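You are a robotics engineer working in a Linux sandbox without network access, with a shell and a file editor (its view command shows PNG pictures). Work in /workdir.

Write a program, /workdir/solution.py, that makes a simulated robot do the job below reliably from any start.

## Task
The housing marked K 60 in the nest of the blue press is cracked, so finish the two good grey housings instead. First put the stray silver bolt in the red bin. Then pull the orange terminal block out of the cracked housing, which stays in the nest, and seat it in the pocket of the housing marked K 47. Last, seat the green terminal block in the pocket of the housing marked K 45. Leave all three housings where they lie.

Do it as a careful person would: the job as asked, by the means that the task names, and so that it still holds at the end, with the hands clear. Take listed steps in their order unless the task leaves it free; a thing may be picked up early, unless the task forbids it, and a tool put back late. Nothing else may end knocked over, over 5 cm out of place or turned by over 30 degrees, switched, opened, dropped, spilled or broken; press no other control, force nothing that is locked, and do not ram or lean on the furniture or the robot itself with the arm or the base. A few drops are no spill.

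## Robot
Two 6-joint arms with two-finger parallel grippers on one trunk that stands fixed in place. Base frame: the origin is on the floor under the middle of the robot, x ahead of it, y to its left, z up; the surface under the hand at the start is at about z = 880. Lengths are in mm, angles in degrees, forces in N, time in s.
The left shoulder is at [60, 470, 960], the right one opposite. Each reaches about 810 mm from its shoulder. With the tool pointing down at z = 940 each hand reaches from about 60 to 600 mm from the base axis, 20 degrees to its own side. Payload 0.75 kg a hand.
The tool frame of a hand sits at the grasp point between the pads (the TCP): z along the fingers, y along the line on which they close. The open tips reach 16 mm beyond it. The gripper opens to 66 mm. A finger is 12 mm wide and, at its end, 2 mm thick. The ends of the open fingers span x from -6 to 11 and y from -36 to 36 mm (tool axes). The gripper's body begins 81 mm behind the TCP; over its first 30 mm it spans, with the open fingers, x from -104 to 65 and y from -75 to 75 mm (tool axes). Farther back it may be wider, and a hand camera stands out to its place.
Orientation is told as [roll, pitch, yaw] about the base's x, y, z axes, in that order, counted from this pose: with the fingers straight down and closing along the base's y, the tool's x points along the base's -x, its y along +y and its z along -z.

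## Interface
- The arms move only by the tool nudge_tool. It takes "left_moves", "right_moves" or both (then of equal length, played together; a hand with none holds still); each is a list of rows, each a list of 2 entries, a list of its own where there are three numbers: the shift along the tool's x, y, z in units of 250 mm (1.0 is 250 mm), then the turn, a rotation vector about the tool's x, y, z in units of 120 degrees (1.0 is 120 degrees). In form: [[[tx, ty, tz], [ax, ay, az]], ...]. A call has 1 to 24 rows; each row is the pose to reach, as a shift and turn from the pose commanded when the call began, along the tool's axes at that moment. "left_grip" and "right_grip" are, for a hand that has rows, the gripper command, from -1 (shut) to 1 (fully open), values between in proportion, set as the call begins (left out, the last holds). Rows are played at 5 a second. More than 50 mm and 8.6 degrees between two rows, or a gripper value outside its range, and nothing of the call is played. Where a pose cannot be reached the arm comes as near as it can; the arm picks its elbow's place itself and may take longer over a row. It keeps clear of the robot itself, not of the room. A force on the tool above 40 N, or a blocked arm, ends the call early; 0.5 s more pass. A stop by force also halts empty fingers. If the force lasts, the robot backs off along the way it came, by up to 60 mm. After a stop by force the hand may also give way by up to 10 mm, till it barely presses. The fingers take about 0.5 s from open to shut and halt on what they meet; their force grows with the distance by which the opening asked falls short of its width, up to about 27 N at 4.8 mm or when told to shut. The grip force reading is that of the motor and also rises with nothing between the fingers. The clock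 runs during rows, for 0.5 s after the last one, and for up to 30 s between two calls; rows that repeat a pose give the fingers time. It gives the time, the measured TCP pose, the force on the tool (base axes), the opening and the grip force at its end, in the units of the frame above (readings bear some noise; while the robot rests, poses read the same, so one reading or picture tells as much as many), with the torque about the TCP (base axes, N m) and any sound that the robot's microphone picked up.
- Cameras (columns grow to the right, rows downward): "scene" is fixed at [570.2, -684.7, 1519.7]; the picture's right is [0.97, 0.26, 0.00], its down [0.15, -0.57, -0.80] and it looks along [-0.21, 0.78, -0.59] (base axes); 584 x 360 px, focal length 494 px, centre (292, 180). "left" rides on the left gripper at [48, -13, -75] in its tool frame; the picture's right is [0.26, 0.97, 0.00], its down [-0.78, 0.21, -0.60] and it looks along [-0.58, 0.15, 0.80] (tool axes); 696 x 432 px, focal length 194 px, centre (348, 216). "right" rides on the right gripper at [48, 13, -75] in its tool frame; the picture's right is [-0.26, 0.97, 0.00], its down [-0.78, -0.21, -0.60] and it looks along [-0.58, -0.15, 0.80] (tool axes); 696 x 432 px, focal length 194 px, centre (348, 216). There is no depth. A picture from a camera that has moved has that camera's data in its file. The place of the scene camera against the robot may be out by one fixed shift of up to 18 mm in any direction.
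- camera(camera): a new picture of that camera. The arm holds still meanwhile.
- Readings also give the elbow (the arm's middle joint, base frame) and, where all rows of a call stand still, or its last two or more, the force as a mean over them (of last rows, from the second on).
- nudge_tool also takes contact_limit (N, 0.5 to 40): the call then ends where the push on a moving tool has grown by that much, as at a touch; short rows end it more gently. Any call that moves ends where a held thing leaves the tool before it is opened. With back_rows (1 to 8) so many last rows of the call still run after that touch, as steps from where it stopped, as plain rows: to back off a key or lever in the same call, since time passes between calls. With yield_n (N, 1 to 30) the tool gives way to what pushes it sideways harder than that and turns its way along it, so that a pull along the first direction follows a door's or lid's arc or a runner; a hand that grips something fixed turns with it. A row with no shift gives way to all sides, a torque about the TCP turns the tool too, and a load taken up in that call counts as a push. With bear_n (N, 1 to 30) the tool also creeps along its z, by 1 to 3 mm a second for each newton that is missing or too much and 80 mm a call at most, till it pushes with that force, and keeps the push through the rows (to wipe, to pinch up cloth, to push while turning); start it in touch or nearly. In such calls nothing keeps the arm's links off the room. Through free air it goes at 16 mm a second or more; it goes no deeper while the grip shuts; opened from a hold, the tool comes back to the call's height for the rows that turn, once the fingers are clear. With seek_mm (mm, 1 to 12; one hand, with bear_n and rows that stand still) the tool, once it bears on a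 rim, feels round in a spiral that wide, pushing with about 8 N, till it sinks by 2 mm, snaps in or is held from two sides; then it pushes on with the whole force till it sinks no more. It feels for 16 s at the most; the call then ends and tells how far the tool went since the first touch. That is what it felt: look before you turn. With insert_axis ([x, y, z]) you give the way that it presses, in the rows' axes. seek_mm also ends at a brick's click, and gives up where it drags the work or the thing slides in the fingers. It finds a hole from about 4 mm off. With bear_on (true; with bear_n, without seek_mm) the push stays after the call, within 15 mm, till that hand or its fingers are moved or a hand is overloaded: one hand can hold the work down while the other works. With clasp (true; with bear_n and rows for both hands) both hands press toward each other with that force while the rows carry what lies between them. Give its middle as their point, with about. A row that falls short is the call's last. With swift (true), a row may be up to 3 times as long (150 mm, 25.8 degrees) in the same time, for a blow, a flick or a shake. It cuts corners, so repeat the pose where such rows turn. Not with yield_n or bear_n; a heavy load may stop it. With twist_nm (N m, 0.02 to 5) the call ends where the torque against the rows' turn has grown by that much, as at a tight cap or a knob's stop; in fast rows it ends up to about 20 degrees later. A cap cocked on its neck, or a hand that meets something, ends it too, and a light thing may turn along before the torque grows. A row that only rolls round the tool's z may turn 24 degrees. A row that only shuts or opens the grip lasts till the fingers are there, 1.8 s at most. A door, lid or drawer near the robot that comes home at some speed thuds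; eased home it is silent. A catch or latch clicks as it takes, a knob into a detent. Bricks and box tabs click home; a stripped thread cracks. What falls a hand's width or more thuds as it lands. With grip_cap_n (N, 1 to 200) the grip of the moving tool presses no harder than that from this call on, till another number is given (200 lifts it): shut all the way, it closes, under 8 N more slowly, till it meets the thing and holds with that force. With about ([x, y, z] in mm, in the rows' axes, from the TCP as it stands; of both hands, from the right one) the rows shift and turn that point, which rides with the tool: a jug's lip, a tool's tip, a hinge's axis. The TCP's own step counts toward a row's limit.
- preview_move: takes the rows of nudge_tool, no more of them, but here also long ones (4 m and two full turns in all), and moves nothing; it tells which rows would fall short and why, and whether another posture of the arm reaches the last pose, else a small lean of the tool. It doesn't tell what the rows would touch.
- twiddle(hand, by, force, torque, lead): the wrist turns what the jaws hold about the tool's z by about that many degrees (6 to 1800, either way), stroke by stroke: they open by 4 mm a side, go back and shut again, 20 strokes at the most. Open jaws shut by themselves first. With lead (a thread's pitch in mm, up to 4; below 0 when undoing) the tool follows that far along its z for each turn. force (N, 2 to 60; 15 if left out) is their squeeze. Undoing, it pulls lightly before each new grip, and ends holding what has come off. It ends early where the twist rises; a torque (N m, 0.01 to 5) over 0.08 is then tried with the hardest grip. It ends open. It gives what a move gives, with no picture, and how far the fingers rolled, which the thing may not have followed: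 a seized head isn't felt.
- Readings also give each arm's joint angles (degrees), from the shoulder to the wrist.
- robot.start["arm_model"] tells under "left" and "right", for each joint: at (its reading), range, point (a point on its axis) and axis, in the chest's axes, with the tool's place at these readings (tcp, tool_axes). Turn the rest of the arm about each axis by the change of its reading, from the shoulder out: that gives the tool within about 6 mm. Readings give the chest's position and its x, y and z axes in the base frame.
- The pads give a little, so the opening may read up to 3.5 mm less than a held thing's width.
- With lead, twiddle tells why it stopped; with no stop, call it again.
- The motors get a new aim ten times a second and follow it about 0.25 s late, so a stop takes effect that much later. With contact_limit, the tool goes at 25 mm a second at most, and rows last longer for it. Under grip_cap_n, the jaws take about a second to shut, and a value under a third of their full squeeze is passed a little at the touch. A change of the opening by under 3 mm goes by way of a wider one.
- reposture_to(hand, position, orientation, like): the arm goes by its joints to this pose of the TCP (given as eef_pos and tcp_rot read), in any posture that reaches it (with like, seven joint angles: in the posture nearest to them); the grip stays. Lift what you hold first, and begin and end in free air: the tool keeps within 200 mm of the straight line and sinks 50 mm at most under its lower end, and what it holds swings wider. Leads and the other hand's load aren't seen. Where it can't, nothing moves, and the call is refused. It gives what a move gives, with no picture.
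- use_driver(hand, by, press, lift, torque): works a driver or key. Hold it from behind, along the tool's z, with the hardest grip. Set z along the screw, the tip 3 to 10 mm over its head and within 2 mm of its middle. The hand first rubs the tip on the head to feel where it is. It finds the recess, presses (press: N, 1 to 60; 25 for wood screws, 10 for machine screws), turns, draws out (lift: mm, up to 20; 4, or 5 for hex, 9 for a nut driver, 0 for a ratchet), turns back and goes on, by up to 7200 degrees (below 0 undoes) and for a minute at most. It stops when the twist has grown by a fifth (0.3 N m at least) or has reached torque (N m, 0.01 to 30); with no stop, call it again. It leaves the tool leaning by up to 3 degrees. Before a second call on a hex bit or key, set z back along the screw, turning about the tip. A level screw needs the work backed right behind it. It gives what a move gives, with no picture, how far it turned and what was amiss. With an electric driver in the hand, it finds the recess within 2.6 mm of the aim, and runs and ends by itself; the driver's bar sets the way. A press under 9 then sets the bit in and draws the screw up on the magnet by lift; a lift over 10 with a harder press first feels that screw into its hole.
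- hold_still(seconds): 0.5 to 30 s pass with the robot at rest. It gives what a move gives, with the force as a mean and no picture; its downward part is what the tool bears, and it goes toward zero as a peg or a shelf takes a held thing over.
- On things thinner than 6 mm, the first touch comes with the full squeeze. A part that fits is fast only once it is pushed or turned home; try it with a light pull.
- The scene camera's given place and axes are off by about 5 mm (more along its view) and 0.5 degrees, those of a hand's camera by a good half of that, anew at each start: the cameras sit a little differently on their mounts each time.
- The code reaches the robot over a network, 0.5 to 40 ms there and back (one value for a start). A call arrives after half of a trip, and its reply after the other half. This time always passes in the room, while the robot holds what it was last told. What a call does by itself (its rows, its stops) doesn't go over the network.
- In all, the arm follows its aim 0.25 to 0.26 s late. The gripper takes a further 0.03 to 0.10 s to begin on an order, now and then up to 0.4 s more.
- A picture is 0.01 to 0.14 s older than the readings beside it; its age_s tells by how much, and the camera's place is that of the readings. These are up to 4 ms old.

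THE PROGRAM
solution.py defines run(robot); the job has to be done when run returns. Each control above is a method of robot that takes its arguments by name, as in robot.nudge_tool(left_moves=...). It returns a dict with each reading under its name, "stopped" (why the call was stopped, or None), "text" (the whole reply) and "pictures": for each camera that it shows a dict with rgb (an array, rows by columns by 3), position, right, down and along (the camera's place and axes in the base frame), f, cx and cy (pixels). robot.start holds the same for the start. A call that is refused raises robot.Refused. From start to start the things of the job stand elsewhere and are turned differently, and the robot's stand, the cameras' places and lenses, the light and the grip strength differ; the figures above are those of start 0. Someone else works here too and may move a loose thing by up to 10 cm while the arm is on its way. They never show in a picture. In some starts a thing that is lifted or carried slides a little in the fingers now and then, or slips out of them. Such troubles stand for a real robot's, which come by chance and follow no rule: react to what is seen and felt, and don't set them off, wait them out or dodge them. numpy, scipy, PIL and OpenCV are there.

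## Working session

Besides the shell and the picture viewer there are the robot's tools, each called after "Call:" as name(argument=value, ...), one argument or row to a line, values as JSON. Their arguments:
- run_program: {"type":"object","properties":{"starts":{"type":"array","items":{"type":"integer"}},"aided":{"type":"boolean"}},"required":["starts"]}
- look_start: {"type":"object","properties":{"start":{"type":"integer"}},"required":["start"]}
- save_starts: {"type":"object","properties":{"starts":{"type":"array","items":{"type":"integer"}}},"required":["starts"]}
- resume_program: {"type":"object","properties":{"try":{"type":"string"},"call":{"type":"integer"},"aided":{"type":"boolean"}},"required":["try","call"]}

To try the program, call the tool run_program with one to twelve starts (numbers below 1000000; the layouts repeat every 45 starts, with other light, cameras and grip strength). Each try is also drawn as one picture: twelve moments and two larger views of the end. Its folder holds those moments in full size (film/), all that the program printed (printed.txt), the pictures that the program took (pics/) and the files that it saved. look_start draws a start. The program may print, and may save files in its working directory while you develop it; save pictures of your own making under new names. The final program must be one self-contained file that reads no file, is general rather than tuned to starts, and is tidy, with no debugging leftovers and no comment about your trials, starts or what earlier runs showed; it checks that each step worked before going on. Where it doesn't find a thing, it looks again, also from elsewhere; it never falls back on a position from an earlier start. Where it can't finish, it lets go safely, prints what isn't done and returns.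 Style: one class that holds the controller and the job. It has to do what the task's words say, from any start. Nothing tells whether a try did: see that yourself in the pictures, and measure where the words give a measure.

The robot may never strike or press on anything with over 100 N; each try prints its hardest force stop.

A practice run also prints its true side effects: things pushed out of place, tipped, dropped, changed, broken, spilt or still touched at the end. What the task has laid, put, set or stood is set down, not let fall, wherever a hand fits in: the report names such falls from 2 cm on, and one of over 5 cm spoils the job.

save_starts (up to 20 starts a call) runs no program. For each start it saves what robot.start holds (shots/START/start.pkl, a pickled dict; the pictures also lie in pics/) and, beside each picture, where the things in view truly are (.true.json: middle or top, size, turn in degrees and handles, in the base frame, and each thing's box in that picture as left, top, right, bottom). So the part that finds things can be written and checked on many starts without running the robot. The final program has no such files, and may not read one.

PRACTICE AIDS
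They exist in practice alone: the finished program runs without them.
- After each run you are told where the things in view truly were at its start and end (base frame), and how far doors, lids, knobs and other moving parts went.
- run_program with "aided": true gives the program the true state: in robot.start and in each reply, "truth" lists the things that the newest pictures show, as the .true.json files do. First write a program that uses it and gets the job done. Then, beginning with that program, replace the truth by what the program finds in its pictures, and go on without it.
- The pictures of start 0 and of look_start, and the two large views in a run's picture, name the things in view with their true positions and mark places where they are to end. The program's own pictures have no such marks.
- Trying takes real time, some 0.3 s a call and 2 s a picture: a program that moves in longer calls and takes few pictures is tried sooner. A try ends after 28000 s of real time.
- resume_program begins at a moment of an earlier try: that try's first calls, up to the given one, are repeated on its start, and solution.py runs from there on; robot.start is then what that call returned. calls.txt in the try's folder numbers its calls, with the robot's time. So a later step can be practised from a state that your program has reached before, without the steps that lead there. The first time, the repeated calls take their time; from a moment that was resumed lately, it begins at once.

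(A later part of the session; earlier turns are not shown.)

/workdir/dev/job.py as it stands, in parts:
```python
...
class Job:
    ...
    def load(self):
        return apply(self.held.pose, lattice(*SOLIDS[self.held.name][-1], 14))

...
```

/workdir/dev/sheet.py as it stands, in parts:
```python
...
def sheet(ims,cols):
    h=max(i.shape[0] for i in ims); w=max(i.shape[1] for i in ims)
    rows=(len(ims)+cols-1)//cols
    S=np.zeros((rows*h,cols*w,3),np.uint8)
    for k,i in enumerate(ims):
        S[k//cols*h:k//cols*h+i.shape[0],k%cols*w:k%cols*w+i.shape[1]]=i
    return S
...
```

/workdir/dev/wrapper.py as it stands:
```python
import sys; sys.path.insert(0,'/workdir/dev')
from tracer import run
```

Call:
run_program(
  starts=[130705,140472,150239,160006,169772,179538,189304,199071,208837,218603,228371,238095],
)

```text
start 130705: the program ran to its end; ended at 224 s after 154 calls; force stops 0; side effects: none; picture: runs/041_start130705/film.png
truly, at the start (base frame, mm): bolt middle [424.0, -160.0, 899.0], turned -118.0 degrees; red reject bin middle [317.0, -1.0, 920.0], turned -178.0 degrees; terminal block middle [658.0, -28.0, 931.0], turned -90.0 degrees; K 47 pocket top [418.0, -209.0, 888.0], turned -90.0 degrees; terminal block middle [535.0, 96.0, 893.0], turned 98.0 degrees; K 45 pocket top [306.0, 190.0, 888.0], turned -94.0 degrees; switch housing middle [317.0, 167.0, 892.0], turned -94.0 degrees; switch housing middle [430.0, -231.0, 892.0], turned -90.0 degrees; press lever middle [679.0, -32.0, 1196.0], turned to -0.0 degrees (shut 0.0, open 70.0); press ram middle [684.0, -77.0, 1074.0], slid to -0.0 (shut -1.0, open 52.0)
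truly, at the end (base frame, mm): bolt middle [314.0, -4.0, 892.0], turned -115.0 degrees; red reject bin middle [317.0, -1.0, 920.0], turned -178.0 degrees; terminal block middle [420.0, -208.0, 901.0], turned -90.0 degrees; K 47 pocket top [419.0, -208.0, 888.0], turned -90.0 degrees; terminal block middle [307.0, 190.0, 901.0], turned -94.0 degrees; K 45 pocket top [306.0, 189.0, 888.0], turned -94.0 degrees; test fixture clamp middle [638.0, -513.0, 1064.0], turned to 0.0 degrees (shut 90.0, open 0.0); switch housing middle [431.0, -230.0, 892.0], turned -90.0 degrees; switch housing middle [317.0, 167.0, 892.0], turned -94.0 degrees; test fixture tilting table middle [693.0, -487.0, 1010.0], turned to 0.0 degrees (shut 0.0, open 65.0)
truly, parts that move: press lever turns from 0 (shut) to 70 (open) degrees: -0 at the start, -0 to -0 on the way, -0 at the end; press ram slides from -1 (shut) to 52 (open) mm: -0 at the start, -0 to -0 on the way, -0 at the end; test fixture clamp turns from 90 (shut) to 0 (open) degrees: 0 at the start, 0 to 0 on the way, 0 at the end; test fixture tilting table turns from 0 (shut) to 65 (open) degrees: 0 at the start, 0 to 0 on the way, 0 at the end; marking die slides from 0 (shut) to 11 (open) mm: -0 at the start, -0 to -0 on the way, -0 at the end; test fixture clamp spindle slides from 0 (shut) to 8 (open) mm: 0 at the start, 0 to 0 on the way, 0 at the end; air valve turns from 0 (shut) to 90 (open) degrees: 90 at the start, 90 to 90 on the way, 90 at the end; test button slides from 0 (shut) to 4 (open) mm: -0 at the start, -0 to -0 on the way, -0 at the end
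Setback: orange: not where it was
The job is done.

start 140472: the program ran to its end; ended at 370 s after 255 calls; force stops 0; side effects: none; picture: runs/041_start140472/film.png
truly, at the start (base frame, mm): bolt middle [424.0, -160.0, 899.0], turned -118.0 degrees; red reject bin middle [430.0, 15.0, 920.0], turned -131.0 degrees; terminal block middle [658.0, -28.0, 931.0], turned -90.0 degrees; K 47 pocket top [418.0, -209.0, 888.0], turned -90.0 degrees; terminal block middle [617.0, 187.0, 893.0], turned -40.0 degrees; K 45 pocket top [438.0, 242.0, 888.0], turned 150.0 degrees; switch housing middle [413.0, 243.0, 892.0], turned 150.0 degrees; switch housing middle [430.0, -231.0, 892.0], turned -90.0 degrees; press lever middle [679.0, -32.0, 1196.0], turned to -0.0 degrees (shut 0.0, open 70.0); press ram middle [684.0, -77.0, 1074.0], slid to -0.0 (shut -1.0, open 52.0); marking die middle [684.0, -77.0, 987.0], slid to -0.0 (shut 0.0, open 11.0)
truly, at the end (base frame, mm): bolt middle [449.0, 18.0, 893.0], turned -159.0 degrees; red reject bin middle [431.0, 15.0, 920.0], turned -132.0 degrees; terminal block middle [420.0, -208.0, 901.0], turned -89.0 degrees; K 47 pocket top [420.0, -209.0, 888.0], turned -90.0 degrees; terminal block middle [437.0, 243.0, 901.0], turned 150.0 degrees; K 45 pocket top [437.0, 243.0, 888.0], turned 150.0 degrees; test fixture clamp middle [638.0, -513.0, 1064.0], turned to 0.0 degrees (shut 90.0, open 0.0); switch housing middle [412.0, 243.0, 892.0], turned 150.0 degrees; switch housing middle [431.0, -231.0, 892.0], turned -90.0 degrees; test fixture tilting table middle [693.0, -487.0, 1010.0], turned to 0.0 degrees (shut 0.0, open 65.0)
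truly, parts that move: press lever turns from 0 (shut) to 70 (open) degrees: -0 at the start, -0 to -0 on the way, -0 at the end; press ram slides from -1 (shut) to 52 (open) mm: -0 at the start, -0 to -0 on the way, -0 at the end; marking die slides from 0 (shut) to 11 (open) mm: -0 at the start, -0 to -0 on the way, -0 at the end; test fixture tilting table turns from 0 (shut) to 65 (open) degrees: 0 at the start, 0 to 0 on the way, 0 at the end; test fixture clamp spindle slides from 0 (shut) to 8 (open) mm: 0 at the start, 0 to 0 on the way, 0 at the end; test fixture clamp turns from 90 (shut) to 0 (open) degrees: 0 at the start, 0 to 0 on the way, 0 at the end
The job is done.

start 150239: the program ran to its end; ended at 206 s after 141 calls; force stops 0; side effects: none; picture: runs/041_start150239/film.png
truly, at the start (base frame, mm): bolt middle [424.0, -160.0, 899.0], turned -118.0 degrees; red reject bin middle [358.0, -4.0, 920.0], turned -164.0 degrees; terminal block middle [658.0, -28.0, 931.0], turned -90.0 degrees; K 47 pocket top [418.0, -209.0, 888.0], turned -90.0 degrees; terminal block middle [561.0, 124.0, 893.0], turned 92.0 degrees; K 45 pocket top [433.0, 198.0, 888.0], turned -40.0 degrees; switch housing middle [430.0, -231.0, 892.0], turned -90.0 degrees; switch housing middle [458.0, 193.0, 892.0], turned -40.0 degrees; press lever middle [679.0, -32.0, 1196.0], turned to -0.0 degrees (shut 0.0, open 70.0); press ram middle [684.0, -77.0, 1074.0], slid to -0.0 (shut -1.0, open 52.0); marking die middle [684.0, -77.0, 987.0], slid to -0.0 (shut 0.0, open 11.0)
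truly, at the end (base frame, mm): bolt middle [356.0, -10.0, 892.0], turned -131.0 degrees; red reject bin middle [358.0, -4.0, 920.0], turned -164.0 degrees; terminal block middle [419.0, -208.0, 901.0], turned -90.0 degrees; K 47 pocket top [419.0, -209.0, 888.0], turned -90.0 degrees; terminal block middle [437.0, 197.0, 901.0], turned -41.0 degrees; K 45 pocket top [437.0, 196.0, 888.0], turned -41.0 degrees; test fixture clamp middle [638.0, -513.0, 1064.0], turned to 0.0 degrees (shut 90.0, open 0.0); test fixture clamp spindle middle [638.0, -498.0, 1044.0], slid to 0.0 (shut 0.0, open 8.0); switch housing middle [431.0, -231.0, 892.0], turned -90.0 degrees; switch housing middle [462.0, 190.0, 892.0], turned -41.0 degrees; test fixture tilting table middle [693.0, -487.0, 1010.0], turned to 0.0 degrees (shut 0.0, open 65.0)
truly, parts that move: press lever turns from 0 (shut) to 70 (open) degrees: -0 at the start, -0 to -0 on the way, -0 at the end; press ram slides from -1 (shut) to 52 (open) mm: -0 at the start, -0 to -0 on the way, -0 at the end; marking die slides from 0 (shut) to 11 (open) mm: -0 at the start, -0 to -0 on the way, -0 at the end; test fixture clamp turns from 90 (shut) to 0 (open) degrees: 0 at the start, 0 to 0 on the way, 0 at the end; test fixture tilting table turns from 0 (shut) to 65 (open) degrees: 0 at the start, 0 to 0 on the way, 0 at the end; test fixture clamp spindle slides from 0 (shut) to 8 (open) mm: 0 at the start, 0 to 0 on the way, 0 at the end
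The job is done.

start 160006: the program ran to its end; ended at 262 s after 206 calls; force stops 0; side effects: none; picture: runs/041_start160006/film.png
truly, at the start (base frame, mm): bolt middle [424.0, -160.0, 899.0], turned -118.0 degrees; red reject bin middle [344.0, -28.0, 920.0], turned 7.0 degrees; terminal block middle [658.0, -28.0, 931.0], turned -90.0 degrees; K 47 pocket top [418.0, -209.0, 888.0], turned -90.0 degrees; terminal block middle [643.0, 234.0, 893.0], turned -16.0 degrees; K 45 pocket top [485.0, 153.0, 888.0], turned 99.0 degrees; switch housing middle [430.0, -231.0, 892.0], turned -90.0 degrees; switch housing middle [470.0, 173.0, 892.0], turned 99.0 degrees; press lever middle [679.0, -32.0, 1196.0], turned to -0.0 degrees (shut 0.0, open 70.0); press ram middle [684.0, -77.0, 1074.0], slid to -0.0 (shut -1.0, open 52.0); marking die middle [684.0, -77.0, 987.0], slid to -0.0 (shut 0.0, open 11.0)
truly, at the end (base frame, mm): bolt middle [341.0, -37.0, 892.0], turned -109.0 degrees; red reject bin middle [344.0, -28.0, 920.0], turned 7.0 degrees; terminal block middle [421.0, -207.0, 901.0], turned -90.0 degrees; K 47 pocket top [420.0, -207.0, 888.0], turned -90.0 degrees; terminal block middle [486.0, 153.0, 901.0], turned 99.0 degrees; K 45 pocket top [486.0, 153.0, 888.0], turned 99.0 degrees; test fixture clamp middle [638.0, -513.0, 1064.0], turned to 0.0 degrees (shut 90.0, open 0.0); test fixture clamp spindle middle [638.0, -498.0, 1044.0], slid to 0.0 (shut 0.0, open 8.0); switch housing middle [432.0, -230.0, 892.0], turned -90.0 degrees; test fixture tilting table middle [693.0, -487.0, 1010.0], turned to 0.0 degrees (shut 0.0, open 65.0); switch housing middle [470.0, 173.0, 892.0], turned 99.0 degrees
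truly, parts that move: press lever turns from 0 (shut) to 70 (open) degrees: -0 at the start, -0 to -0 on the way, -0 at the end; press ram slides from -1 (shut) to 52 (open) mm: -0 at the start, -0 to -0 on the way, -0 at the end; marking die slides from 0 (shut) to 11 (open) mm: -0 at the start, -0 to -0 on the way, -0 at the end; test fixture tilting table turns from 0 (shut) to 65 (open) degrees: 0 at the start, 0 to 0 on the way, 0 at the end; test fixture clamp turns from 90 (shut) to 0 (open) degrees: 0 at the start, 0 to 0 on the way, 0 at the end; test fixture clamp spindle slides from 0 (shut) to 8 (open) mm: 0 at the start, 0 to 0 on the way, 0 at the end
Setback: orange: not where it was
The job is done.

start 169772: the program ran to its end; ended at 235 s after 186 calls; force stops 0; side effects: none; picture: runs/041_start169772/film.png
truly, at the start (base frame, mm): bolt middle [421.0, -224.0, 906.0], turned -106.0 degrees; red reject bin middle [435.0, -99.0, 920.0], turned 10.0 degrees; terminal block middle [658.0, -78.0, 931.0], turned -90.0 degrees; K 47 pocket top [418.0, -259.0, 888.0], turned -90.0 degrees; terminal block middle [453.0, 63.0, 893.0], turned 98.0 degrees; K 45 pocket top [386.0, 199.0, 888.0], turned 49.0 degrees; switch housing middle [430.0, -281.0, 892.0], turned -90.0 degrees; switch housing middle [391.0, 224.0, 892.0], turned 49.0 degrees; press lever middle [679.0, -82.0, 1196.0], turned to -0.0 degrees (shut 0.0, open 70.0); press ram middle [684.0, -127.0, 1074.0], slid to -0.0 (shut -1.0, open 52.0); cracked housing middle [670.0, -100.0, 922.0], turned -90.0 degrees
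truly, at the end (base frame, mm): bolt middle [432.0, -71.0, 893.0], turned -111.0 degrees; red reject bin middle [434.0, -98.0, 920.0], turned 10.0 degrees; terminal block middle [419.0, -258.0, 901.0], turned -90.0 degrees; K 47 pocket top [419.0, -258.0, 888.0], turned -90.0 degrees; terminal block middle [386.0, 199.0, 901.0], turned 49.0 degrees; K 45 pocket top [386.0, 199.0, 888.0], turned 49.0 degrees; switch housing middle [431.0, -280.0, 892.0], turned -90.0 degrees; switch housing middle [391.0, 224.0, 892.0], turned 49.0 degrees; test fixture clamp middle [638.0, -563.0, 1064.0], turned to 0.0 degrees (shut 90.0, open 0.0); test fixture tilting table middle [693.0, -537.0, 1010.0], turned to 0.0 degrees (shut 0.0, open 65.0)
truly, parts that move: press lever turns from 0 (shut) to 70 (open) degrees: -0 at the start, -0 to -0 on the way, -0 at the end; press ram slides from -1 (shut) to 52 (open) mm: -0 at the start, -0 to -0 on the way, -0 at the end; test fixture tilting table turns from 0 (shut) to 65 (open) degrees: 0 at the start, 0 to 0 on the way, 0 at the end; marking die slides from 0 (shut) to 11 (open) mm: -0 at the start, -0 to -0 on the way, -0 at the end; test fixture clamp spindle slides from 0 (shut) to 8 (open) mm: 0 at the start, 0 to 0 on the way, 0 at the end; test fixture clamp turns from 90 (shut) to 0 (open) degrees: 0 at the start, 0 to 0 on the way, 0 at the end
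The job is done.

start 179538: the program ran to its end; ended at 200 s after 147 calls; force stops 0; side effects: none; picture: runs/041_start179538/film.png
truly, at the start (base frame, mm): bolt middle [424.0, -210.0, 899.0], turned -118.0 degrees; red reject bin middle [386.0, -63.0, 920.0], turned 170.0 degrees; terminal block middle [658.0, -78.0, 931.0], turned -90.0 degrees; K 47 pocket top [418.0, -259.0, 888.0], turned -90.0 degrees; terminal block middle [520.0, 87.0, 893.0], turned 26.0 degrees; K 45 pocket top [382.0, 192.0, 888.0], turned -135.0 degrees; switch housing middle [375.0, 168.0, 892.0], turned -135.0 degrees; switch housing middle [430.0, -281.0, 892.0], turned -90.0 degrees; press lever middle [679.0, -82.0, 1196.0], turned to -0.0 degrees (shut 0.0, open 70.0); press ram middle [684.0, -127.0, 1074.0], slid to -0.0 (shut -1.0, open 52.0); cracked housing middle [670.0, -100.0, 922.0], turned -90.0 degrees
truly, at the end (base frame, mm): bolt middle [374.0, -78.0, 892.0], turned -130.0 degrees; red reject bin middle [386.0, -63.0, 920.0], turned 170.0 degrees; terminal block middle [419.0, -259.0, 901.0], turned -90.0 degrees; K 47 pocket top [419.0, -259.0, 888.0], turned -90.0 degrees; terminal block middle [383.0, 193.0, 901.0], turned -136.0 degrees; K 45 pocket top [383.0, 192.0, 888.0], turned -135.0 degrees; switch housing middle [431.0, -281.0, 892.0], turned -90.0 degrees; test fixture clamp middle [638.0, -563.0, 1064.0], turned to 0.0 degrees (shut 90.0, open 0.0); switch housing middle [376.0, 168.0, 892.0], turned -135.0 degrees; test fixture tilting table middle [693.0, -537.0, 1010.0], turned to 0.0 degrees (shut 0.0, open 65.0)
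truly, parts that move: press lever turns from 0 (shut) to 70 (open) degrees: -0 at the start, -0 to -0 on the way, -0 at the end; press ram slides from -1 (shut) to 52 (open) mm: -0 at the start, -0 to -0 on the way, -0 at the end; test fixture clamp turns from 90 (shut) to 0 (open) degrees: 0 at the start, 0 to 0 on the way, 0 at the end; test fixture tilting table turns from 0 (shut) to 65 (open) degrees: 0 at the start, 0 to 0 on the way, 0 at the end; marking die slides from 0 (shut) to 11 (open) mm: -0 at the start, -0 to -0 on the way, -0 at the end; test fixture clamp pad slides from 0 (shut) to 3 (open) mm: -0 at the start, -0 to -0 on the way, -0 at the end
The job is done.

start 189304: the program ran to its end; ended at 248 s after 194 calls; force stops 0; side effects: none; picture: runs/041_start189304/film.png
truly, at the start (base frame, mm): bolt middle [424.0, -160.0, 899.0], turned -118.0 degrees; red reject bin middle [473.0, -37.0, 920.0], turned 80.0 degrees; terminal block middle [658.0, -28.0, 931.0], turned -90.0 degrees; K 47 pocket top [418.0, -209.0, 888.0], turned -90.0 degrees; terminal block middle [507.0, 137.0, 893.0], turned -89.0 degrees; K 45 pocket top [458.0, 275.0, 888.0], turned 135.0 degrees; switch housing middle [430.0, -231.0, 892.0], turned -90.0 degrees; switch housing middle [434.0, 282.0, 892.0], turned 135.0 degrees; press lever middle [679.0, -32.0, 1196.0], turned to -0.0 degrees (shut 0.0, open 70.0); press ram middle [684.0, -77.0, 1074.0], slid to -0.0 (shut -1.0, open 52.0)
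truly, at the end (base frame, mm): bolt middle [477.0, -34.0, 892.0], turned -125.0 degrees; red reject bin middle [474.0, -35.0, 920.0], turned 80.0 degrees; terminal block middle [419.0, -207.0, 901.0], turned -90.0 degrees; K 47 pocket top [419.0, -208.0, 888.0], turned -90.0 degrees; terminal block middle [457.0, 277.0, 901.0], turned 136.0 degrees; K 45 pocket top [456.0, 277.0, 888.0], turned 135.0 degrees; switch housing middle [431.0, 284.0, 892.0], turned 135.0 degrees; test fixture clamp middle [638.0, -513.0, 1064.0], turned to 0.0 degrees (shut 90.0, open 0.0); switch housing middle [431.0, -230.0, 892.0], turned -90.0 degrees; test fixture tilting table middle [693.0, -487.0, 1010.0], turned to 0.0 degrees (shut 0.0, open 65.0)
truly, parts that move: press lever turns from 0 (shut) to 70 (open) degrees: -0 at the start, -0 to -0 on the way, -0 at the end; press ram slides from -1 (shut) to 52 (open) mm: -0 at the start, -0 to -0 on the way, -0 at the end; test fixture tilting table turns from 0 (shut) to 65 (open) degrees: 0 at the start, 0 to 0 on the way, 0 at the end; marking die slides from 0 (shut) to 11 (open) mm: -0 at the start, -0 to -0 on the way, -0 at the end; test fixture clamp spindle slides from 0 (shut) to 8 (open) mm: 0 at the start, 0 to 0 on the way, 0 at the end; test fixture clamp turns from 90 (shut) to 0 (open) degrees: 0 at the start, 0 to 0 on the way, 0 at the end
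The job is done.

start 199071: the program ran to its end; ended at 215 s after 152 calls; force stops 0; side effects: none; picture: runs/041_start199071/film.png
truly, at the start (base frame, mm): bolt middle [424.0, -160.0, 899.0], turned -118.0 degrees; red reject bin middle [391.0, -38.0, 920.0], turned -74.0 degrees; terminal block middle [658.0, -28.0, 931.0], turned -90.0 degrees; K 47 pocket top [418.0, -209.0, 888.0], turned -90.0 degrees; terminal block middle [576.0, 95.0, 893.0], turned 170.0 degrees; K 45 pocket top [304.0, 126.0, 888.0], turned 5.0 degrees; switch housing middle [325.0, 140.0, 892.0], turned 5.0 degrees; switch housing middle [430.0, -231.0, 892.0], turned -90.0 degrees; press lever middle [679.0, -32.0, 1196.0], turned to -0.0 degrees (shut 0.0, open 70.0); press ram middle [684.0, -77.0, 1074.0], slid to -0.0 (shut -1.0, open 52.0)
truly, at the end (base frame, mm): bolt middle [328.0, -34.0, 892.0], turned -131.0 degrees; red reject bin middle [328.0, -31.0, 920.0], turned -74.0 degrees; terminal block middle [420.0, -208.0, 901.0], turned -90.0 degrees; K 47 pocket top [419.0, -209.0, 888.0], turned -90.0 degrees; terminal block middle [304.0, 127.0, 901.0], turned 4.0 degrees; K 45 pocket top [304.0, 126.0, 888.0], turned 5.0 degrees; test fixture clamp middle [638.0, -513.0, 1064.0], turned to 0.0 degrees (shut 90.0, open 0.0); switch housing middle [431.0, -231.0, 892.0], turned -90.0 degrees; test fixture tilting table middle [693.0, -487.0, 1010.0], turned to 0.0 degrees (shut 0.0, open 65.0); switch housing middle [325.0, 140.0, 892.0], turned 5.0 degrees
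truly, parts that move: press lever turns from 0 (shut) to 70 (open) degrees: -0 at the start, -0 to -0 on the way, -0 at the end; press ram slides from -1 (shut) to 52 (open) mm: -0 at the start, -0 to -0 on the way, -0 at the end; test fixture clamp turns from 90 (shut) to 0 (open) degrees: 0 at the start, 0 to 0 on the way, 0 at the end; test fixture tilting table turns from 0 (shut) to 65 (open) degrees: 0 at the start, 0 to 0 on the way, 0 at the end; marking die slides from 0 (shut) to 11 (open) mm: -0 at the start, -0 to -0 on the way, -0 at the end
The job is done.

start 208837: the program ran to its end; ended at 301 s after 223 calls; force stops 0; side effects: none; picture: runs/041_start208837/film.png
truly, at the start (base frame, mm): bolt middle [424.0, -160.0, 899.0], turned -118.0 degrees; red reject bin middle [454.0, -27.0, 920.0], turned 168.0 degrees; terminal block middle [658.0, -28.0, 931.0], turned -90.0 degrees; K 47 pocket top [418.0, -209.0, 888.0], turned -90.0 degrees; terminal block middle [597.0, 254.0, 893.0], turned 150.0 degrees; K 45 pocket top [333.0, 216.0, 888.0], turned 147.0 degrees; switch housing middle [308.0, 218.0, 892.0], turned 147.0 degrees; switch housing middle [430.0, -231.0, 892.0], turned -90.0 degrees; press lever middle [679.0, -32.0, 1196.0], turned to -0.0 degrees (shut 0.0, open 70.0); press ram middle [684.0, -77.0, 1074.0], slid to -0.0 (shut -1.0, open 52.0)
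truly, at the end (base frame, mm): bolt middle [448.0, -48.0, 891.0], turned -17.0 degrees; red reject bin middle [453.0, -26.0, 920.0], turned 167.0 degrees; terminal block middle [419.0, -208.0, 901.0], turned -90.0 degrees; K 47 pocket top [419.0, -209.0, 888.0], turned -90.0 degrees; terminal block middle [334.0, 216.0, 901.0], turned 147.0 degrees; K 45 pocket top [333.0, 216.0, 888.0], turned 147.0 degrees; test fixture clamp middle [638.0, -513.0, 1064.0], turned to 0.0 degrees (shut 90.0, open 0.0); switch housing middle [308.0, 218.0, 892.0], turned 147.0 degrees; switch housing middle [431.0, -231.0, 892.0], turned -90.0 degrees; test fixture tilting table middle [693.0, -487.0, 1010.0], turned to 0.0 degrees (shut 0.0, open 65.0)
truly, parts that move: press lever turns from 0 (shut) to 70 (open) degrees: -0 at the start, -0 to -0 on the way, -0 at the end; press ram slides from -1 (shut) to 52 (open) mm: -0 at the start, -0 to -0 on the way, -0 at the end; test fixture clamp turns from 90 (shut) to 0 (open) degrees: 0 at the start, 0 to 0 on the way, 0 at the end; test fixture tilting table turns from 0 (shut) to 65 (open) degrees: 0 at the start, 0 to 0 on the way, 0 at the end; marking die slides from 0 (shut) to 11 (open) mm: -0 at the start, -0 to -0 on the way, -0 at the end
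Setback: bolt: slipped out of the fingers
Setback: green: not where it was
The job is done.

start 218603: the program ran to its end; ended at 445 s after 403 calls; force stops 0; side effects: none; picture: runs/041_start218603/film.png
truly, at the start (base frame, mm): bolt middle [415.0, -166.0, 902.0], turned -109.0 degrees; red reject bin middle [418.0, -29.0, 920.0], turned 64.0 degrees; terminal block middle [658.0, -28.0, 931.0], turned -90.0 degrees; K 47 pocket top [418.0, -209.0, 888.0], turned -90.0 degrees; terminal block middle [654.0, 164.0, 893.0], turned 74.0 degrees; K 45 pocket top [370.0, 245.0, 888.0], turned 117.0 degrees; switch housing middle [349.0, 259.0, 892.0], turned 117.0 degrees; switch housing middle [430.0, -231.0, 892.0], turned -90.0 degrees; press lever middle [679.0, -32.0, 1196.0], turned to -0.0 degrees (shut 0.0, open 70.0); press ram middle [684.0, -77.0, 1074.0], slid to -0.0 (shut -1.0, open 52.0); marking die middle [684.0, -77.0, 987.0], slid to -0.0 (shut 0.0, open 11.0)
truly, at the end (base frame, mm): bolt middle [413.0, -37.0, 893.0], turned -117.0 degrees; red reject bin middle [418.0, -28.0, 920.0], turned 63.0 degrees; terminal block middle [417.0, -209.0, 901.0], turned -90.0 degrees; K 47 pocket top [418.0, -210.0, 888.0], turned -90.0 degrees; terminal block middle [375.0, 238.0, 901.0], turned 113.0 degrees; K 45 pocket top [375.0, 238.0, 888.0], turned 114.0 degrees; switch housing middle [355.0, 253.0, 892.0], turned 114.0 degrees; test fixture clamp middle [638.0, -513.0, 1064.0], turned to 0.0 degrees (shut 90.0, open 0.0); switch housing middle [430.0, -232.0, 892.0], turned -90.0 degrees; test fixture tilting table middle [693.0, -487.0, 1010.0], turned to 0.0 degrees (shut 0.0, open 65.0)
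truly, parts that move: press lever turns from 0 (shut) to 70 (open) degrees: -0 at the start, -0 to -0 on the way, -0 at the end; press ram slides from -1 (shut) to 52 (open) mm: -0 at the start, -0 to -0 on the way, -0 at the end; marking die slides from 0 (shut) to 11 (open) mm: -0 at the start, -0 to -0 on the way, -0 at the end; test fixture tilting table turns from 0 (shut) to 65 (open) degrees: 0 at the start, 0 to 0 on the way, 0 at the end; test fixture clamp spindle slides from 0 (shut) to 8 (open) mm: 0 at the start, 0 to 0 on the way, 0 at the end; test fixture clamp turns from 90 (shut) to 0 (open) degrees: 0 at the start, 0 to 0 on the way, 0 at the end; test button slides from 0 (shut) to 4 (open) mm: -0 at the start, -0 to -0 on the way, -0 at the end; air valve turns from 0 (shut) to 90 (open) degrees: 90 at the start, 90 to 90 on the way, 90 at the end
Setback: orange: not where it was
Setback: K 45: the block does not enter the pocket
Setback: K 45: the block does not enter the pocket
Setback: K 45: the block does not enter the pocket
The job is done.

start 228371: the program ran to its end; ended at 251 s after 189 calls; force stops 0; side effects: none; picture: runs/041_start228371/film.png
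truly, at the start (base frame, mm): bolt middle [424.0, -60.0, 899.0], turned -118.0 degrees; red reject bin middle [482.0, 69.0, 920.0], turned -106.0 degrees; terminal block middle [658.0, 72.0, 931.0], turned -90.0 degrees; K 47 pocket top [418.0, -109.0, 888.0], turned -90.0 degrees; terminal block middle [620.0, 323.0, 893.0], turned 147.0 degrees; K 45 pocket top [333.0, 282.0, 888.0], turned 135.0 degrees; switch housing middle [309.0, 289.0, 892.0], turned 135.0 degrees; test fixture clamp middle [638.0, -413.0, 1064.0], turned to 0.0 degrees (shut 90.0, open 0.0); press lever middle [679.0, 68.0, 1196.0], turned to -0.0 degrees (shut 0.0, open 70.0); press ram middle [684.0, 23.0, 1074.0], slid to -0.0 (shut -1.0, open 52.0); test fixture tilting table middle [693.0, -387.0, 1010.0], turned to 0.0 degrees (shut 0.0, open 65.0); switch housing middle [430.0, -131.0, 892.0], turned -90.0 degrees
truly, at the end (base frame, mm): bolt middle [467.0, 71.0, 892.0], turned 76.0 degrees; red reject bin middle [486.0, 64.0, 920.0], turned -107.0 degrees; terminal block middle [418.0, -110.0, 901.0], turned -90.0 degrees; K 47 pocket top [419.0, -109.0, 888.0], turned -90.0 degrees; terminal block middle [334.0, 283.0, 901.0], turned 135.0 degrees; K 45 pocket top [333.0, 282.0, 888.0], turned 135.0 degrees; switch housing middle [309.0, 289.0, 892.0], turned 135.0 degrees; test fixture clamp middle [638.0, -413.0, 1064.0], turned to 0.0 degrees (shut 90.0, open 0.0); test fixture tilting table middle [693.0, -387.0, 1010.0], turned to 0.0 degrees (shut 0.0, open 65.0); switch housing middle [431.0, -131.0, 892.0], turned -90.0 degrees
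truly, parts that move: test fixture clamp turns from 90 (shut) to 0 (open) degrees: 0 at the start, 0 to 0 on the way, 0 at the end; press lever turns from 0 (shut) to 70 (open) degrees: -0 at the start, -0 to -0 on the way, -0 at the end; press ram slides from -1 (shut) to 52 (open) mm: -0 at the start, -0 to -0 on the way, -0 at the end; test fixture tilting table turns from 0 (shut) to 65 (open) degrees: 0 at the start, 0 to 0 on the way, 0 at the end; marking die slides from 0 (shut) to 11 (open) mm: -0 at the start, -0 to -0 on the way, -0 at the end
The job is done.

start 238095: the program ran to its end; ended at 657 s after 416 calls; force stops 0; side effects: bolt was let fall 2 cm into its place; picture: runs/041_start238095/film.png
truly, at the start (base frame, mm): bolt middle [411.0, -170.0, 888.0], turned -155.0 degrees; red reject bin middle [468.0, -52.0, 920.0], turned -94.0 degrees; terminal block middle [658.0, -28.0, 931.0], turned -90.0 degrees; K 47 pocket top [418.0, -209.0, 888.0], turned -90.0 degrees; terminal block middle [621.0, 72.0, 893.0], turned -59.0 degrees; K 45 pocket top [276.0, 158.0, 888.0], turned -3.0 degrees; switch housing middle [299.0, 169.0, 892.0], turned -3.0 degrees; switch housing middle [430.0, -231.0, 892.0], turned -90.0 degrees; press lever middle [679.0, -32.0, 1196.0], turned to -0.0 degrees (shut 0.0, open 70.0); press ram middle [684.0, -77.0, 1074.0], slid to -0.0 (shut -1.0, open 52.0)
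truly, at the end (base frame, mm): bolt middle [435.0, 28.0, 890.0], turned -108.0 degrees; red reject bin middle [469.0, 12.0, 920.0], turned -98.0 degrees; terminal block middle [419.0, -208.0, 901.0], turned -90.0 degrees; K 47 pocket top [419.0, -209.0, 888.0], turned -90.0 degrees; terminal block middle [277.0, 154.0, 901.0], turned -3.0 degrees; K 45 pocket top [277.0, 155.0, 888.0], turned -3.0 degrees; test fixture clamp middle [638.0, -513.0, 1064.0], turned to 0.0 degrees (shut 90.0, open 0.0); switch housing middle [431.0, -231.0, 892.0], turned -90.0 degrees; switch housing middle [299.0, 166.0, 892.0], turned -3.0 degrees; test fixture tilting table middle [693.0, -487.0, 1010.0], turned to 0.0 degrees (shut 0.0, open 65.0)
truly, parts that move: press lever turns from 0 (shut) to 70 (open) degrees: -0 at the start, -0 to -0 on the way, -0 at the end; press ram slides from -1 (shut) to 52 (open) mm: -0 at the start, -0 to -0 on the way, -0 at the end; test fixture tilting table turns from 0 (shut) to 65 (open) degrees: 0 at the start, 0 to 0 on the way, 0 at the end; marking die slides from 0 (shut) to 11 (open) mm: -0 at the start, -0 to -0 on the way, -0 at the end; test fixture clamp spindle slides from 0 (shut) to 8 (open) mm: 0 at the start, 0 to 0 on the way, 0 at the end; test fixture clamp turns from 90 (shut) to 0 (open) degrees: 0 at the start, 0 to 0 on the way, 0 at the end
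Setback: bin: not where it was
Setback: orange: slipped out of the fingers
Setback: orange: not where it was
Setback: orange: not where it was
Setback: orange: not where it was
Setback: orange: not where it was
The job is done.
```

```bash
cd /workdir; cat > dev/t71.py <<'E'
import cv2,numpy as np,json,glob,os,sys
run,a,b=sys.argv[1],int(sys.argv[2]),int(sys.argv[3])
fs=[f for f in sorted(glob.glob(f'runs/{run}/pics/*.png')) if a<=int(os.path.basename(f)[:3])<=b][:20]
ims=[]
for f in fs:
    im=cv2.resize(cv2.imread(f),(348,216),interpolation=cv2.INTER_AREA)
    d=json.load(open(f.replace('.png','.json'))); p=str(np.round(d.get('position',[0])).astype(int))
    cv2.putText(im,f'{os.path.basename(f)[:5]} {p}',(4,14),0,0.45,(0,255,255),1); ims.append(im)
while len(ims)%4: ims.append(ims[0]*0)
cv2.imwrite('view/sheet.png',np.vstack([np.hstack(ims[i:i+4]) for i in range(0,len(ims),4)]))
E
ls runs/041_start238095/pics | grep png | head -60 | tr '\n' ' '
```

```text
000_left.png 000_right.png 000_scene.png 001_scene.png 008_scene.png 011_left.png 015_right.png 018_right.png 020_right.png 024_right.png 030_left.png 036_right.png 038_right.png 042_right.png 048_left.png 051_left.png 053_left.png 056_left.png 058_left.png 060_left.png 066_left.png 073_right.png 075_right.png 078_right.png 081_right.png 083_right.png 085_right.png 090_right.png 098_right.png 101_right.png 105_left.png 108_left.png 111_left.png 113_left.png 115_left.png 117_left.png 119_left.png 125_left.png 130_right.png 133_right.png 135_right.png 137_right.png 139_right.png 143_right.png 151_right.png 153_right.png 156_scene.png 158_right.png 160_right.png 164_right.png 167_right.png 170_right.png 172_right.png 175_scene.png 177_right.png 179_right.png 183_right.png 186_right.png 190_right.png 192_right.png 
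```

View /workdir/runs/041_start238095/film.png

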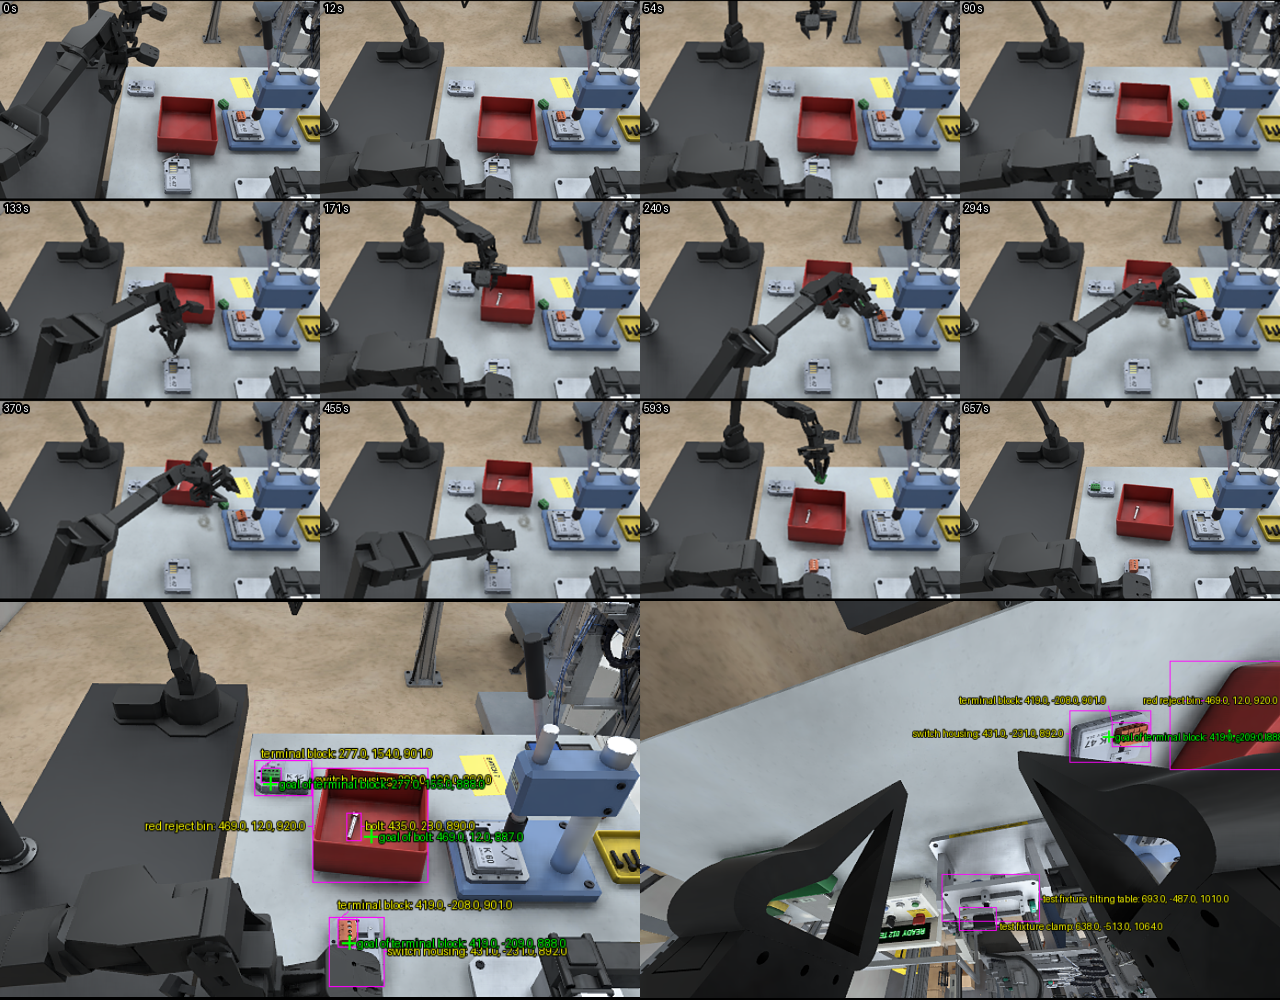

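```bash
cd /workdir; cp dev/wrapper.py solution.py
```

```text
(no output)
```

Call:
run_program(
  starts=[238095,218603,120937,43],
  aided=true,
)

```text
start 238095: the program ran to its end; ended at 364 s after 243 calls; force stops 0; side effects: bolt was let fall 2 cm into its place; picture: runs/042_start238095/film.png
truly, at the start (base frame, mm): bolt middle [411.0, -170.0, 888.0], turned -155.0 degrees; red reject bin middle [468.0, -52.0, 920.0], turned -94.0 degrees; terminal block middle [658.0, -28.0, 931.0], turned -90.0 degrees; K 47 pocket top [418.0, -209.0, 888.0], turned -90.0 degrees; terminal block middle [621.0, 72.0, 893.0], turned -59.0 degrees; K 45 pocket top [276.0, 158.0, 888.0], turned -3.0 degrees; switch housing middle [299.0, 169.0, 892.0], turned -3.0 degrees; switch housing middle [430.0, -231.0, 892.0], turned -90.0 degrees; press lever middle [679.0, -32.0, 1196.0], turned to -0.0 degrees (shut 0.0, open 70.0); press ram middle [684.0, -77.0, 1074.0], slid to -0.0 (shut -1.0, open 52.0)
truly, at the end (base frame, mm): bolt middle [469.0, -16.0, 891.0], turned -117.0 degrees; red reject bin middle [463.0, -56.0, 920.0], turned -95.0 degrees; terminal block middle [422.0, -207.0, 901.0], turned -90.0 degrees; K 47 pocket top [421.0, -207.0, 888.0], turned -91.0 degrees; terminal block middle [275.0, 160.0, 901.0], turned -5.0 degrees; K 45 pocket top [274.0, 159.0, 888.0], turned -5.0 degrees; test fixture clamp middle [638.0, -513.0, 1064.0], turned to 0.0 degrees (shut 90.0, open 0.0); test fixture clamp spindle middle [638.0, -498.0, 1044.0], slid to 0.0 (shut 0.0, open 8.0); switch housing middle [433.0, -229.0, 892.0], turned -91.0 degrees; switch housing middle [297.0, 170.0, 892.0], turned -5.0 degrees;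 test fixture tilting table middle [693.0, -487.0, 1010.0], turned to 0.0 degrees (shut 0.0, open 65.0)
truly, parts that move: press lever turns from 0 (shut) to 70 (open) degrees: -0 at the start, -0 to -0 on the way, -0 at the end; press ram slides from -1 (shut) to 52 (open) mm: -0 at the start, -0 to -0 on the way, -0 at the end; test fixture tilting table turns from 0 (shut) to 65 (open) degrees: 0 at the start, 0 to 0 on the way, 0 at the end; marking die slides from 0 (shut) to 11 (open) mm: -0 at the start, -0 to -0 on the way, -0 at the end; test fixture clamp turns from 90 (shut) to 0 (open) degrees: 0 at the start, 0 to 0 on the way, 0 at the end; test fixture clamp spindle slides from 0 (shut) to 8 (open) mm: 0 at the start, 0 to 0 on the way, 0 at the end
Setback: bolt: no hand can get a grip
The job is done.

start 218603: the program ran to its end; ended at 345 s after 285 calls; force stops 0; side effects: none; picture: runs/042_start218603/film.png
truly, at the start (base frame, mm): bolt middle [415.0, -166.0, 902.0], turned -109.0 degrees; red reject bin middle [418.0, -29.0, 920.0], turned 64.0 degrees; terminal block middle [658.0, -28.0, 931.0], turned -90.0 degrees; K 47 pocket top [418.0, -209.0, 888.0], turned -90.0 degrees; terminal block middle [654.0, 164.0, 893.0], turned 74.0 degrees; K 45 pocket top [370.0, 245.0, 888.0], turned 117.0 degrees; switch housing middle [349.0, 259.0, 892.0], turned 117.0 degrees; switch housing middle [430.0, -231.0, 892.0], turned -90.0 degrees; press lever middle [679.0, -32.0, 1196.0], turned to -0.0 degrees (shut 0.0, open 70.0); press ram middle [684.0, -77.0, 1074.0], slid to -0.0 (shut -1.0, open 52.0); marking die middle [684.0, -77.0, 987.0], slid to -0.0 (shut 0.0, open 11.0)
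truly, at the end (base frame, mm): bolt middle [430.0, -32.0, 892.0], turned -142.0 degrees; red reject bin middle [420.0, -24.0, 920.0], turned 65.0 degrees; terminal block middle [418.0, -210.0, 901.0], turned -89.0 degrees; K 47 pocket top [418.0, -209.0, 888.0], turned -90.0 degrees; terminal block middle [371.0, 242.0, 901.0], turned 114.0 degrees; K 45 pocket top [371.0, 243.0, 888.0], turned 114.0 degrees; switch housing middle [351.0, 258.0, 892.0], turned 114.0 degrees; test fixture clamp middle [638.0, -513.0, 1064.0], turned to 0.0 degrees (shut 90.0, open 0.0); switch housing middle [430.0, -231.0, 892.0], turned -90.0 degrees; test fixture tilting table middle [693.0, -487.0, 1010.0], turned to 0.0 degrees (shut 0.0, open 65.0)
truly, parts that move: press lever turns from 0 (shut) to 70 (open) degrees: -0 at the start, -0 to -0 on the way, -0 at the end; press ram slides from -1 (shut) to 52 (open) mm: -0 at the start, -0 to -0 on the way, -0 at the end; marking die slides from 0 (shut) to 11 (open) mm: -0 at the start, -0 to -0 on the way, -0 at the end; test fixture tilting table turns from 0 (shut) to 65 (open) degrees: 0 at the start, 0 to 0 on the way, 0 at the end; test fixture clamp spindle slides from 0 (shut) to 8 (open) mm: 0 at the start, 0 to 0 on the way, 0 at the end; test fixture clamp turns from 90 (shut) to 0 (open) degrees: 0 at the start, 0 to 0 on the way, 0 at the end
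Setback: K 45: the block does not enter the pocket
The job is done.

start 120937: the program ran to its end; ended at 209 s after 147 calls; force stops 0; side effects: none; picture: runs/042_start120937/film.png
truly, at the start (base frame, mm): bolt middle [424.0, -210.0, 899.0], turned -118.0 degrees; red reject bin middle [412.0, -43.0, 920.0], turned -163.0 degrees; terminal block middle [658.0, -78.0, 931.0], turned -90.0 degrees; K 47 pocket top [418.0, -259.0, 888.0], turned -90.0 degrees; terminal block middle [563.0, 149.0, 893.0], turned -98.0 degrees; K 45 pocket top [420.0, 161.0, 888.0], turned 101.0 degrees; switch housing middle [404.0, 180.0, 892.0], turned 101.0 degrees; switch housing middle [430.0, -281.0, 892.0], turned -90.0 degrees; press lever middle [679.0, -82.0, 1196.0], turned to -0.0 degrees (shut 0.0, open 70.0); press ram middle [684.0, -127.0, 1074.0], slid to -0.0 (shut -1.0, open 52.0)
truly, at the end (base frame, mm): bolt middle [411.0, -48.0, 892.0], turned -100.0 degrees; red reject bin middle [412.0, -43.0, 920.0], turned -163.0 degrees; terminal block middle [419.0, -258.0, 901.0], turned -90.0 degrees; K 47 pocket top [419.0, -259.0, 888.0], turned -90.0 degrees; terminal block middle [420.0, 161.0, 901.0], turned 102.0 degrees; K 45 pocket top [420.0, 161.0, 888.0], turned 101.0 degrees; switch housing middle [431.0, -281.0, 892.0], turned -90.0 degrees; test fixture clamp middle [638.0, -563.0, 1064.0], turned to 0.0 degrees (shut 90.0, open 0.0); switch housing middle [404.0, 180.0, 892.0], turned 101.0 degrees; test fixture tilting table middle [693.0, -537.0, 1010.0], turned to 0.0 degrees (shut 0.0, open 65.0)
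truly, parts that move: press lever turns from 0 (shut) to 70 (open) degrees: -0 at the start, -0 to -0 on the way, -0 at the end; press ram slides from -1 (shut) to 52 (open) mm: -0 at the start, -0 to -0 on the way, -0 at the end; test fixture tilting table turns from 0 (shut) to 65 (open) degrees: 0 at the start, 0 to 0 on the way, 0 at the end; marking die slides from 0 (shut) to 11 (open) mm: -0 at the start, -0 to -0 on the way, -0 at the end; test fixture clamp spindle slides from 0 (shut) to 8 (open) mm: 0 at the start, 0 to 0 on the way, 0 at the end; test fixture clamp turns from 90 (shut) to 0 (open) degrees: 0 at the start, 0 to 0 on the way, 0 at the end
The job is done.

start 43: the program ran to its end; ended at 294 s after 226 calls; force stops 0; side effects: none; picture: runs/042_start43/film.png
truly, at the start (base frame, mm): bolt middle [424.0, -210.0, 899.0], turned -118.0 degrees; red reject bin middle [454.0, -74.0, 920.0], turned -170.0 degrees; terminal block middle [658.0, -78.0, 931.0], turned -90.0 degrees; K 47 pocket top [418.0, -259.0, 888.0], turned -90.0 degrees; terminal block middle [584.0, 81.0, 893.0], turned 84.0 degrees; K 45 pocket top [413.0, 107.0, 888.0], turned 112.0 degrees; switch housing middle [393.0, 123.0, 892.0], turned 112.0 degrees; switch housing middle [430.0, -281.0, 892.0], turned -90.0 degrees; press lever middle [679.0, -82.0, 1196.0], turned to -0.0 degrees (shut 0.0, open 70.0); press ram middle [684.0, -127.0, 1074.0], slid to -0.0 (shut -1.0, open 52.0)
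truly, at the end (base frame, mm): bolt middle [455.0, -79.0, 892.0], turned -108.0 degrees; red reject bin middle [454.0, -74.0, 920.0], turned -171.0 degrees; terminal block middle [421.0, -257.0, 901.0], turned -91.0 degrees; K 47 pocket top [420.0, -258.0, 888.0], turned -91.0 degrees; terminal block middle [413.0, 107.0, 901.0], turned 112.0 degrees; K 45 pocket top [413.0, 107.0, 888.0], turned 113.0 degrees; switch housing middle [432.0, -280.0, 892.0], turned -91.0 degrees; test fixture clamp middle [638.0, -563.0, 1064.0], turned to 0.0 degrees (shut 90.0, open 0.0); test fixture tilting table middle [693.0, -537.0, 1010.0], turned to 0.0 degrees (shut 0.0, open 65.0); switch housing middle [393.0, 123.0, 892.0], turned 113.0 degrees
truly, parts that move: press lever turns from 0 (shut) to 70 (open) degrees: -0 at the start, -0 to -0 on the way, -0 at the end; press ram slides from -1 (shut) to 52 (open) mm: -0 at the start, -0 to -0 on the way, -0 at the end; test fixture clamp turns from 90 (shut) to 0 (open) degrees: 0 at the start, 0 to 0 on the way, 0 at the end; test fixture tilting table turns from 0 (shut) to 65 (open) degrees: 0 at the start, 0 to 0 on the way, 0 at the end; marking die slides from 0 (shut) to 11 (open) mm: -0 at the start, -0 to -0 on the way, -0 at the end; test fixture clamp spindle slides from 0 (shut) to 8 (open) mm: 0 at the start, 0 to 0 on the way, 0 at the end
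Setback: K 45: block and pocket are not both in sight
Setback: K 45: block and pocket are not both in sight
Setback: K 45: block and pocket are not both in sight
The job is done.
```

```bash
cd /workdir; cp dev/job_v8.py solution.py; cd dev; ./sm 042_start238095 | head -22; grep -n "lay_down" ../runs/042_start238095/trace.txt | head -3
```

```text
 1 TRUE bolt [ 411 -170 888 -155 60]
 1 TRUE terminal block [621 72 893 -59 0]
 1 TRUE switch housing [ 430 -231 892 -90 0]
 18 > pick bolt (bolt) t=42
 18 XX pick bolt: no hand can get a grip
 25 > pick bolt (bolt) t=59
 25 > slide_bin [ 0. 120. 0.] t=59
 25 > pick bin () t=59
 44 TRUE red reject bin [469 67 920 -95 0]
 71 TRUE bolt [ 474 107 891 -117 60]
 71 > pull_orange t=138
 74 > pick orange (orange,K 60) t=142
 74 > slide_bin [ 0. 120. 0.] t=142
 74 > pick bin () t=142
 91 TRUE bolt [ 474 227 891 -117 60]
 91 TRUE red reject bin [468 187 920 -96 0]
108 > set_down [ 60. -469.9 959.9] t=191
117 TRUE terminal block [ 346 -98 893 -119 0]
117 > pick orange (orange) t=211
131 > insert K 47 t=224
161 TRUE terminal block [ 422 -207 901 -90 0]
161 TRUE switch housing [ 433 -229 892 -91 0]
97: 65   > lay_down <492 91 934.1 y-124 t135> t=129
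152:110    > lay_down <335 -94 916.8 y150 t125> t=198
```

```bash
cd /workdir/dev; ./tr 042_start238095 44 71 | cut -c1-200 | grep -v see_housing; cd ..; python dev/t71.py 042_start238095 62 84
```

```text
 44 TRUE red reject bin [469 67 920 -95 0]
 44 ranked_grasps ('bolt',) {hand=right pose=<23 6 8.9 y174 t150> opening=20.00 cost=8.18}
 44 ranked_grasps ('bolt', 'bin') {hand=right pose=<23 6 8.9 y174 t150> opening=20.00 cost=8.18}
 44 > park t=94
 46 travel <313 470 1125.9 y180 t180> err [ 1.2 -0.8 -0.1] q [ 0 -7 86 -1 99 0]
 48 travel <408 -167 980.8 y-162 t152> err [ 1.1 -2.4 1.9] q [ 47 50 39 -15 114 23]
 49 see_bolt True <409 -173 890.3 y26 t4> [0.76 230 119]
 49 ranked_grasps ('bolt',) {hand=right pose=<19 7 9.2 y180 t156> opening=20.00 cost=5.76}
 49 ranked_grasps ('bolt', 'bin') {hand=right pose=<19 7 9.2 y180 t156> opening=20.00 cost=5.76}
 50 travel <414 -144 980.7 y-154 t156> err [ 0.4 -0.8 -0.5] q [ 51 44 50 -20 97 23]
 51 see_bolt True <409 -173 890.3 y26 t4> [0.82 248 123]
 51 ranked_grasps ('bolt',) {hand=right pose=<19 7 9.0 y-180 t156> opening=20.00 cost=5.18}
 51 ranked_grasps ('bolt', 'bin') {hand=right pose=<19 7 9.0 y-180 t156> opening=20.00 cost=5.18}
 53 move <419 -152 950.7 y-154 t156> 15 err [-1.4 0.9 -1.4] q [ 50 43 56 -20 90 25]
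 54 see_bolt True <409 -173 890.3 y25 t5> [0.83 239 119]
 55 move <422 -159 925.8 y-155 t156> 15 err [1. 0.5 0.2] q [ 49 44 59 -20 87 26]
 56 see_bolt True <406 -174 890.2 y23 t4> [0.85 219 109]
 57 move <420 -161 910.5 y-157 t156> 15 err [-0.5 0.5 -1. ] q [ 49 45 61 -19 86 28]
 58 see_bolt True <408 -172 890.1 y24 t4> [0.79 179 94]
 59 move <422 -159 900.5 y-156 t156> 5 err [-1.1 -0.6 0.4] q [ 49 46 61 -20 85 29]
 60 see_bolt True <408 -172 890.1 y24 t4> [0.78 179 92]
 63 travel <447 51 1064.1 y-126 t135> err [-0.9 -1.4 -4.6] q [53 43 44 3 49 -3]
 65 travel <470 58 1029.1 y-124 t135> err [ 1. -0.9 0.2] q [51 48 40 6 47 -8]
 65 > lay_down <492 91 934.1 y-124 t135> t=129
 66 move <492 90 959.1 y-124 t135> err [-1.9 2.1 1.3] q [52 61 31 6 44 -8]
 67 move <492 91 942.1 y-124 t135> 8 err [-0.7 -0.3 -0.4] q [51 61 33 7 41 -9]
 68 > release 14 t=134
 71 TRUE bolt [ 474 107 891 -117 60]
 71 > pull_orange t=138
```

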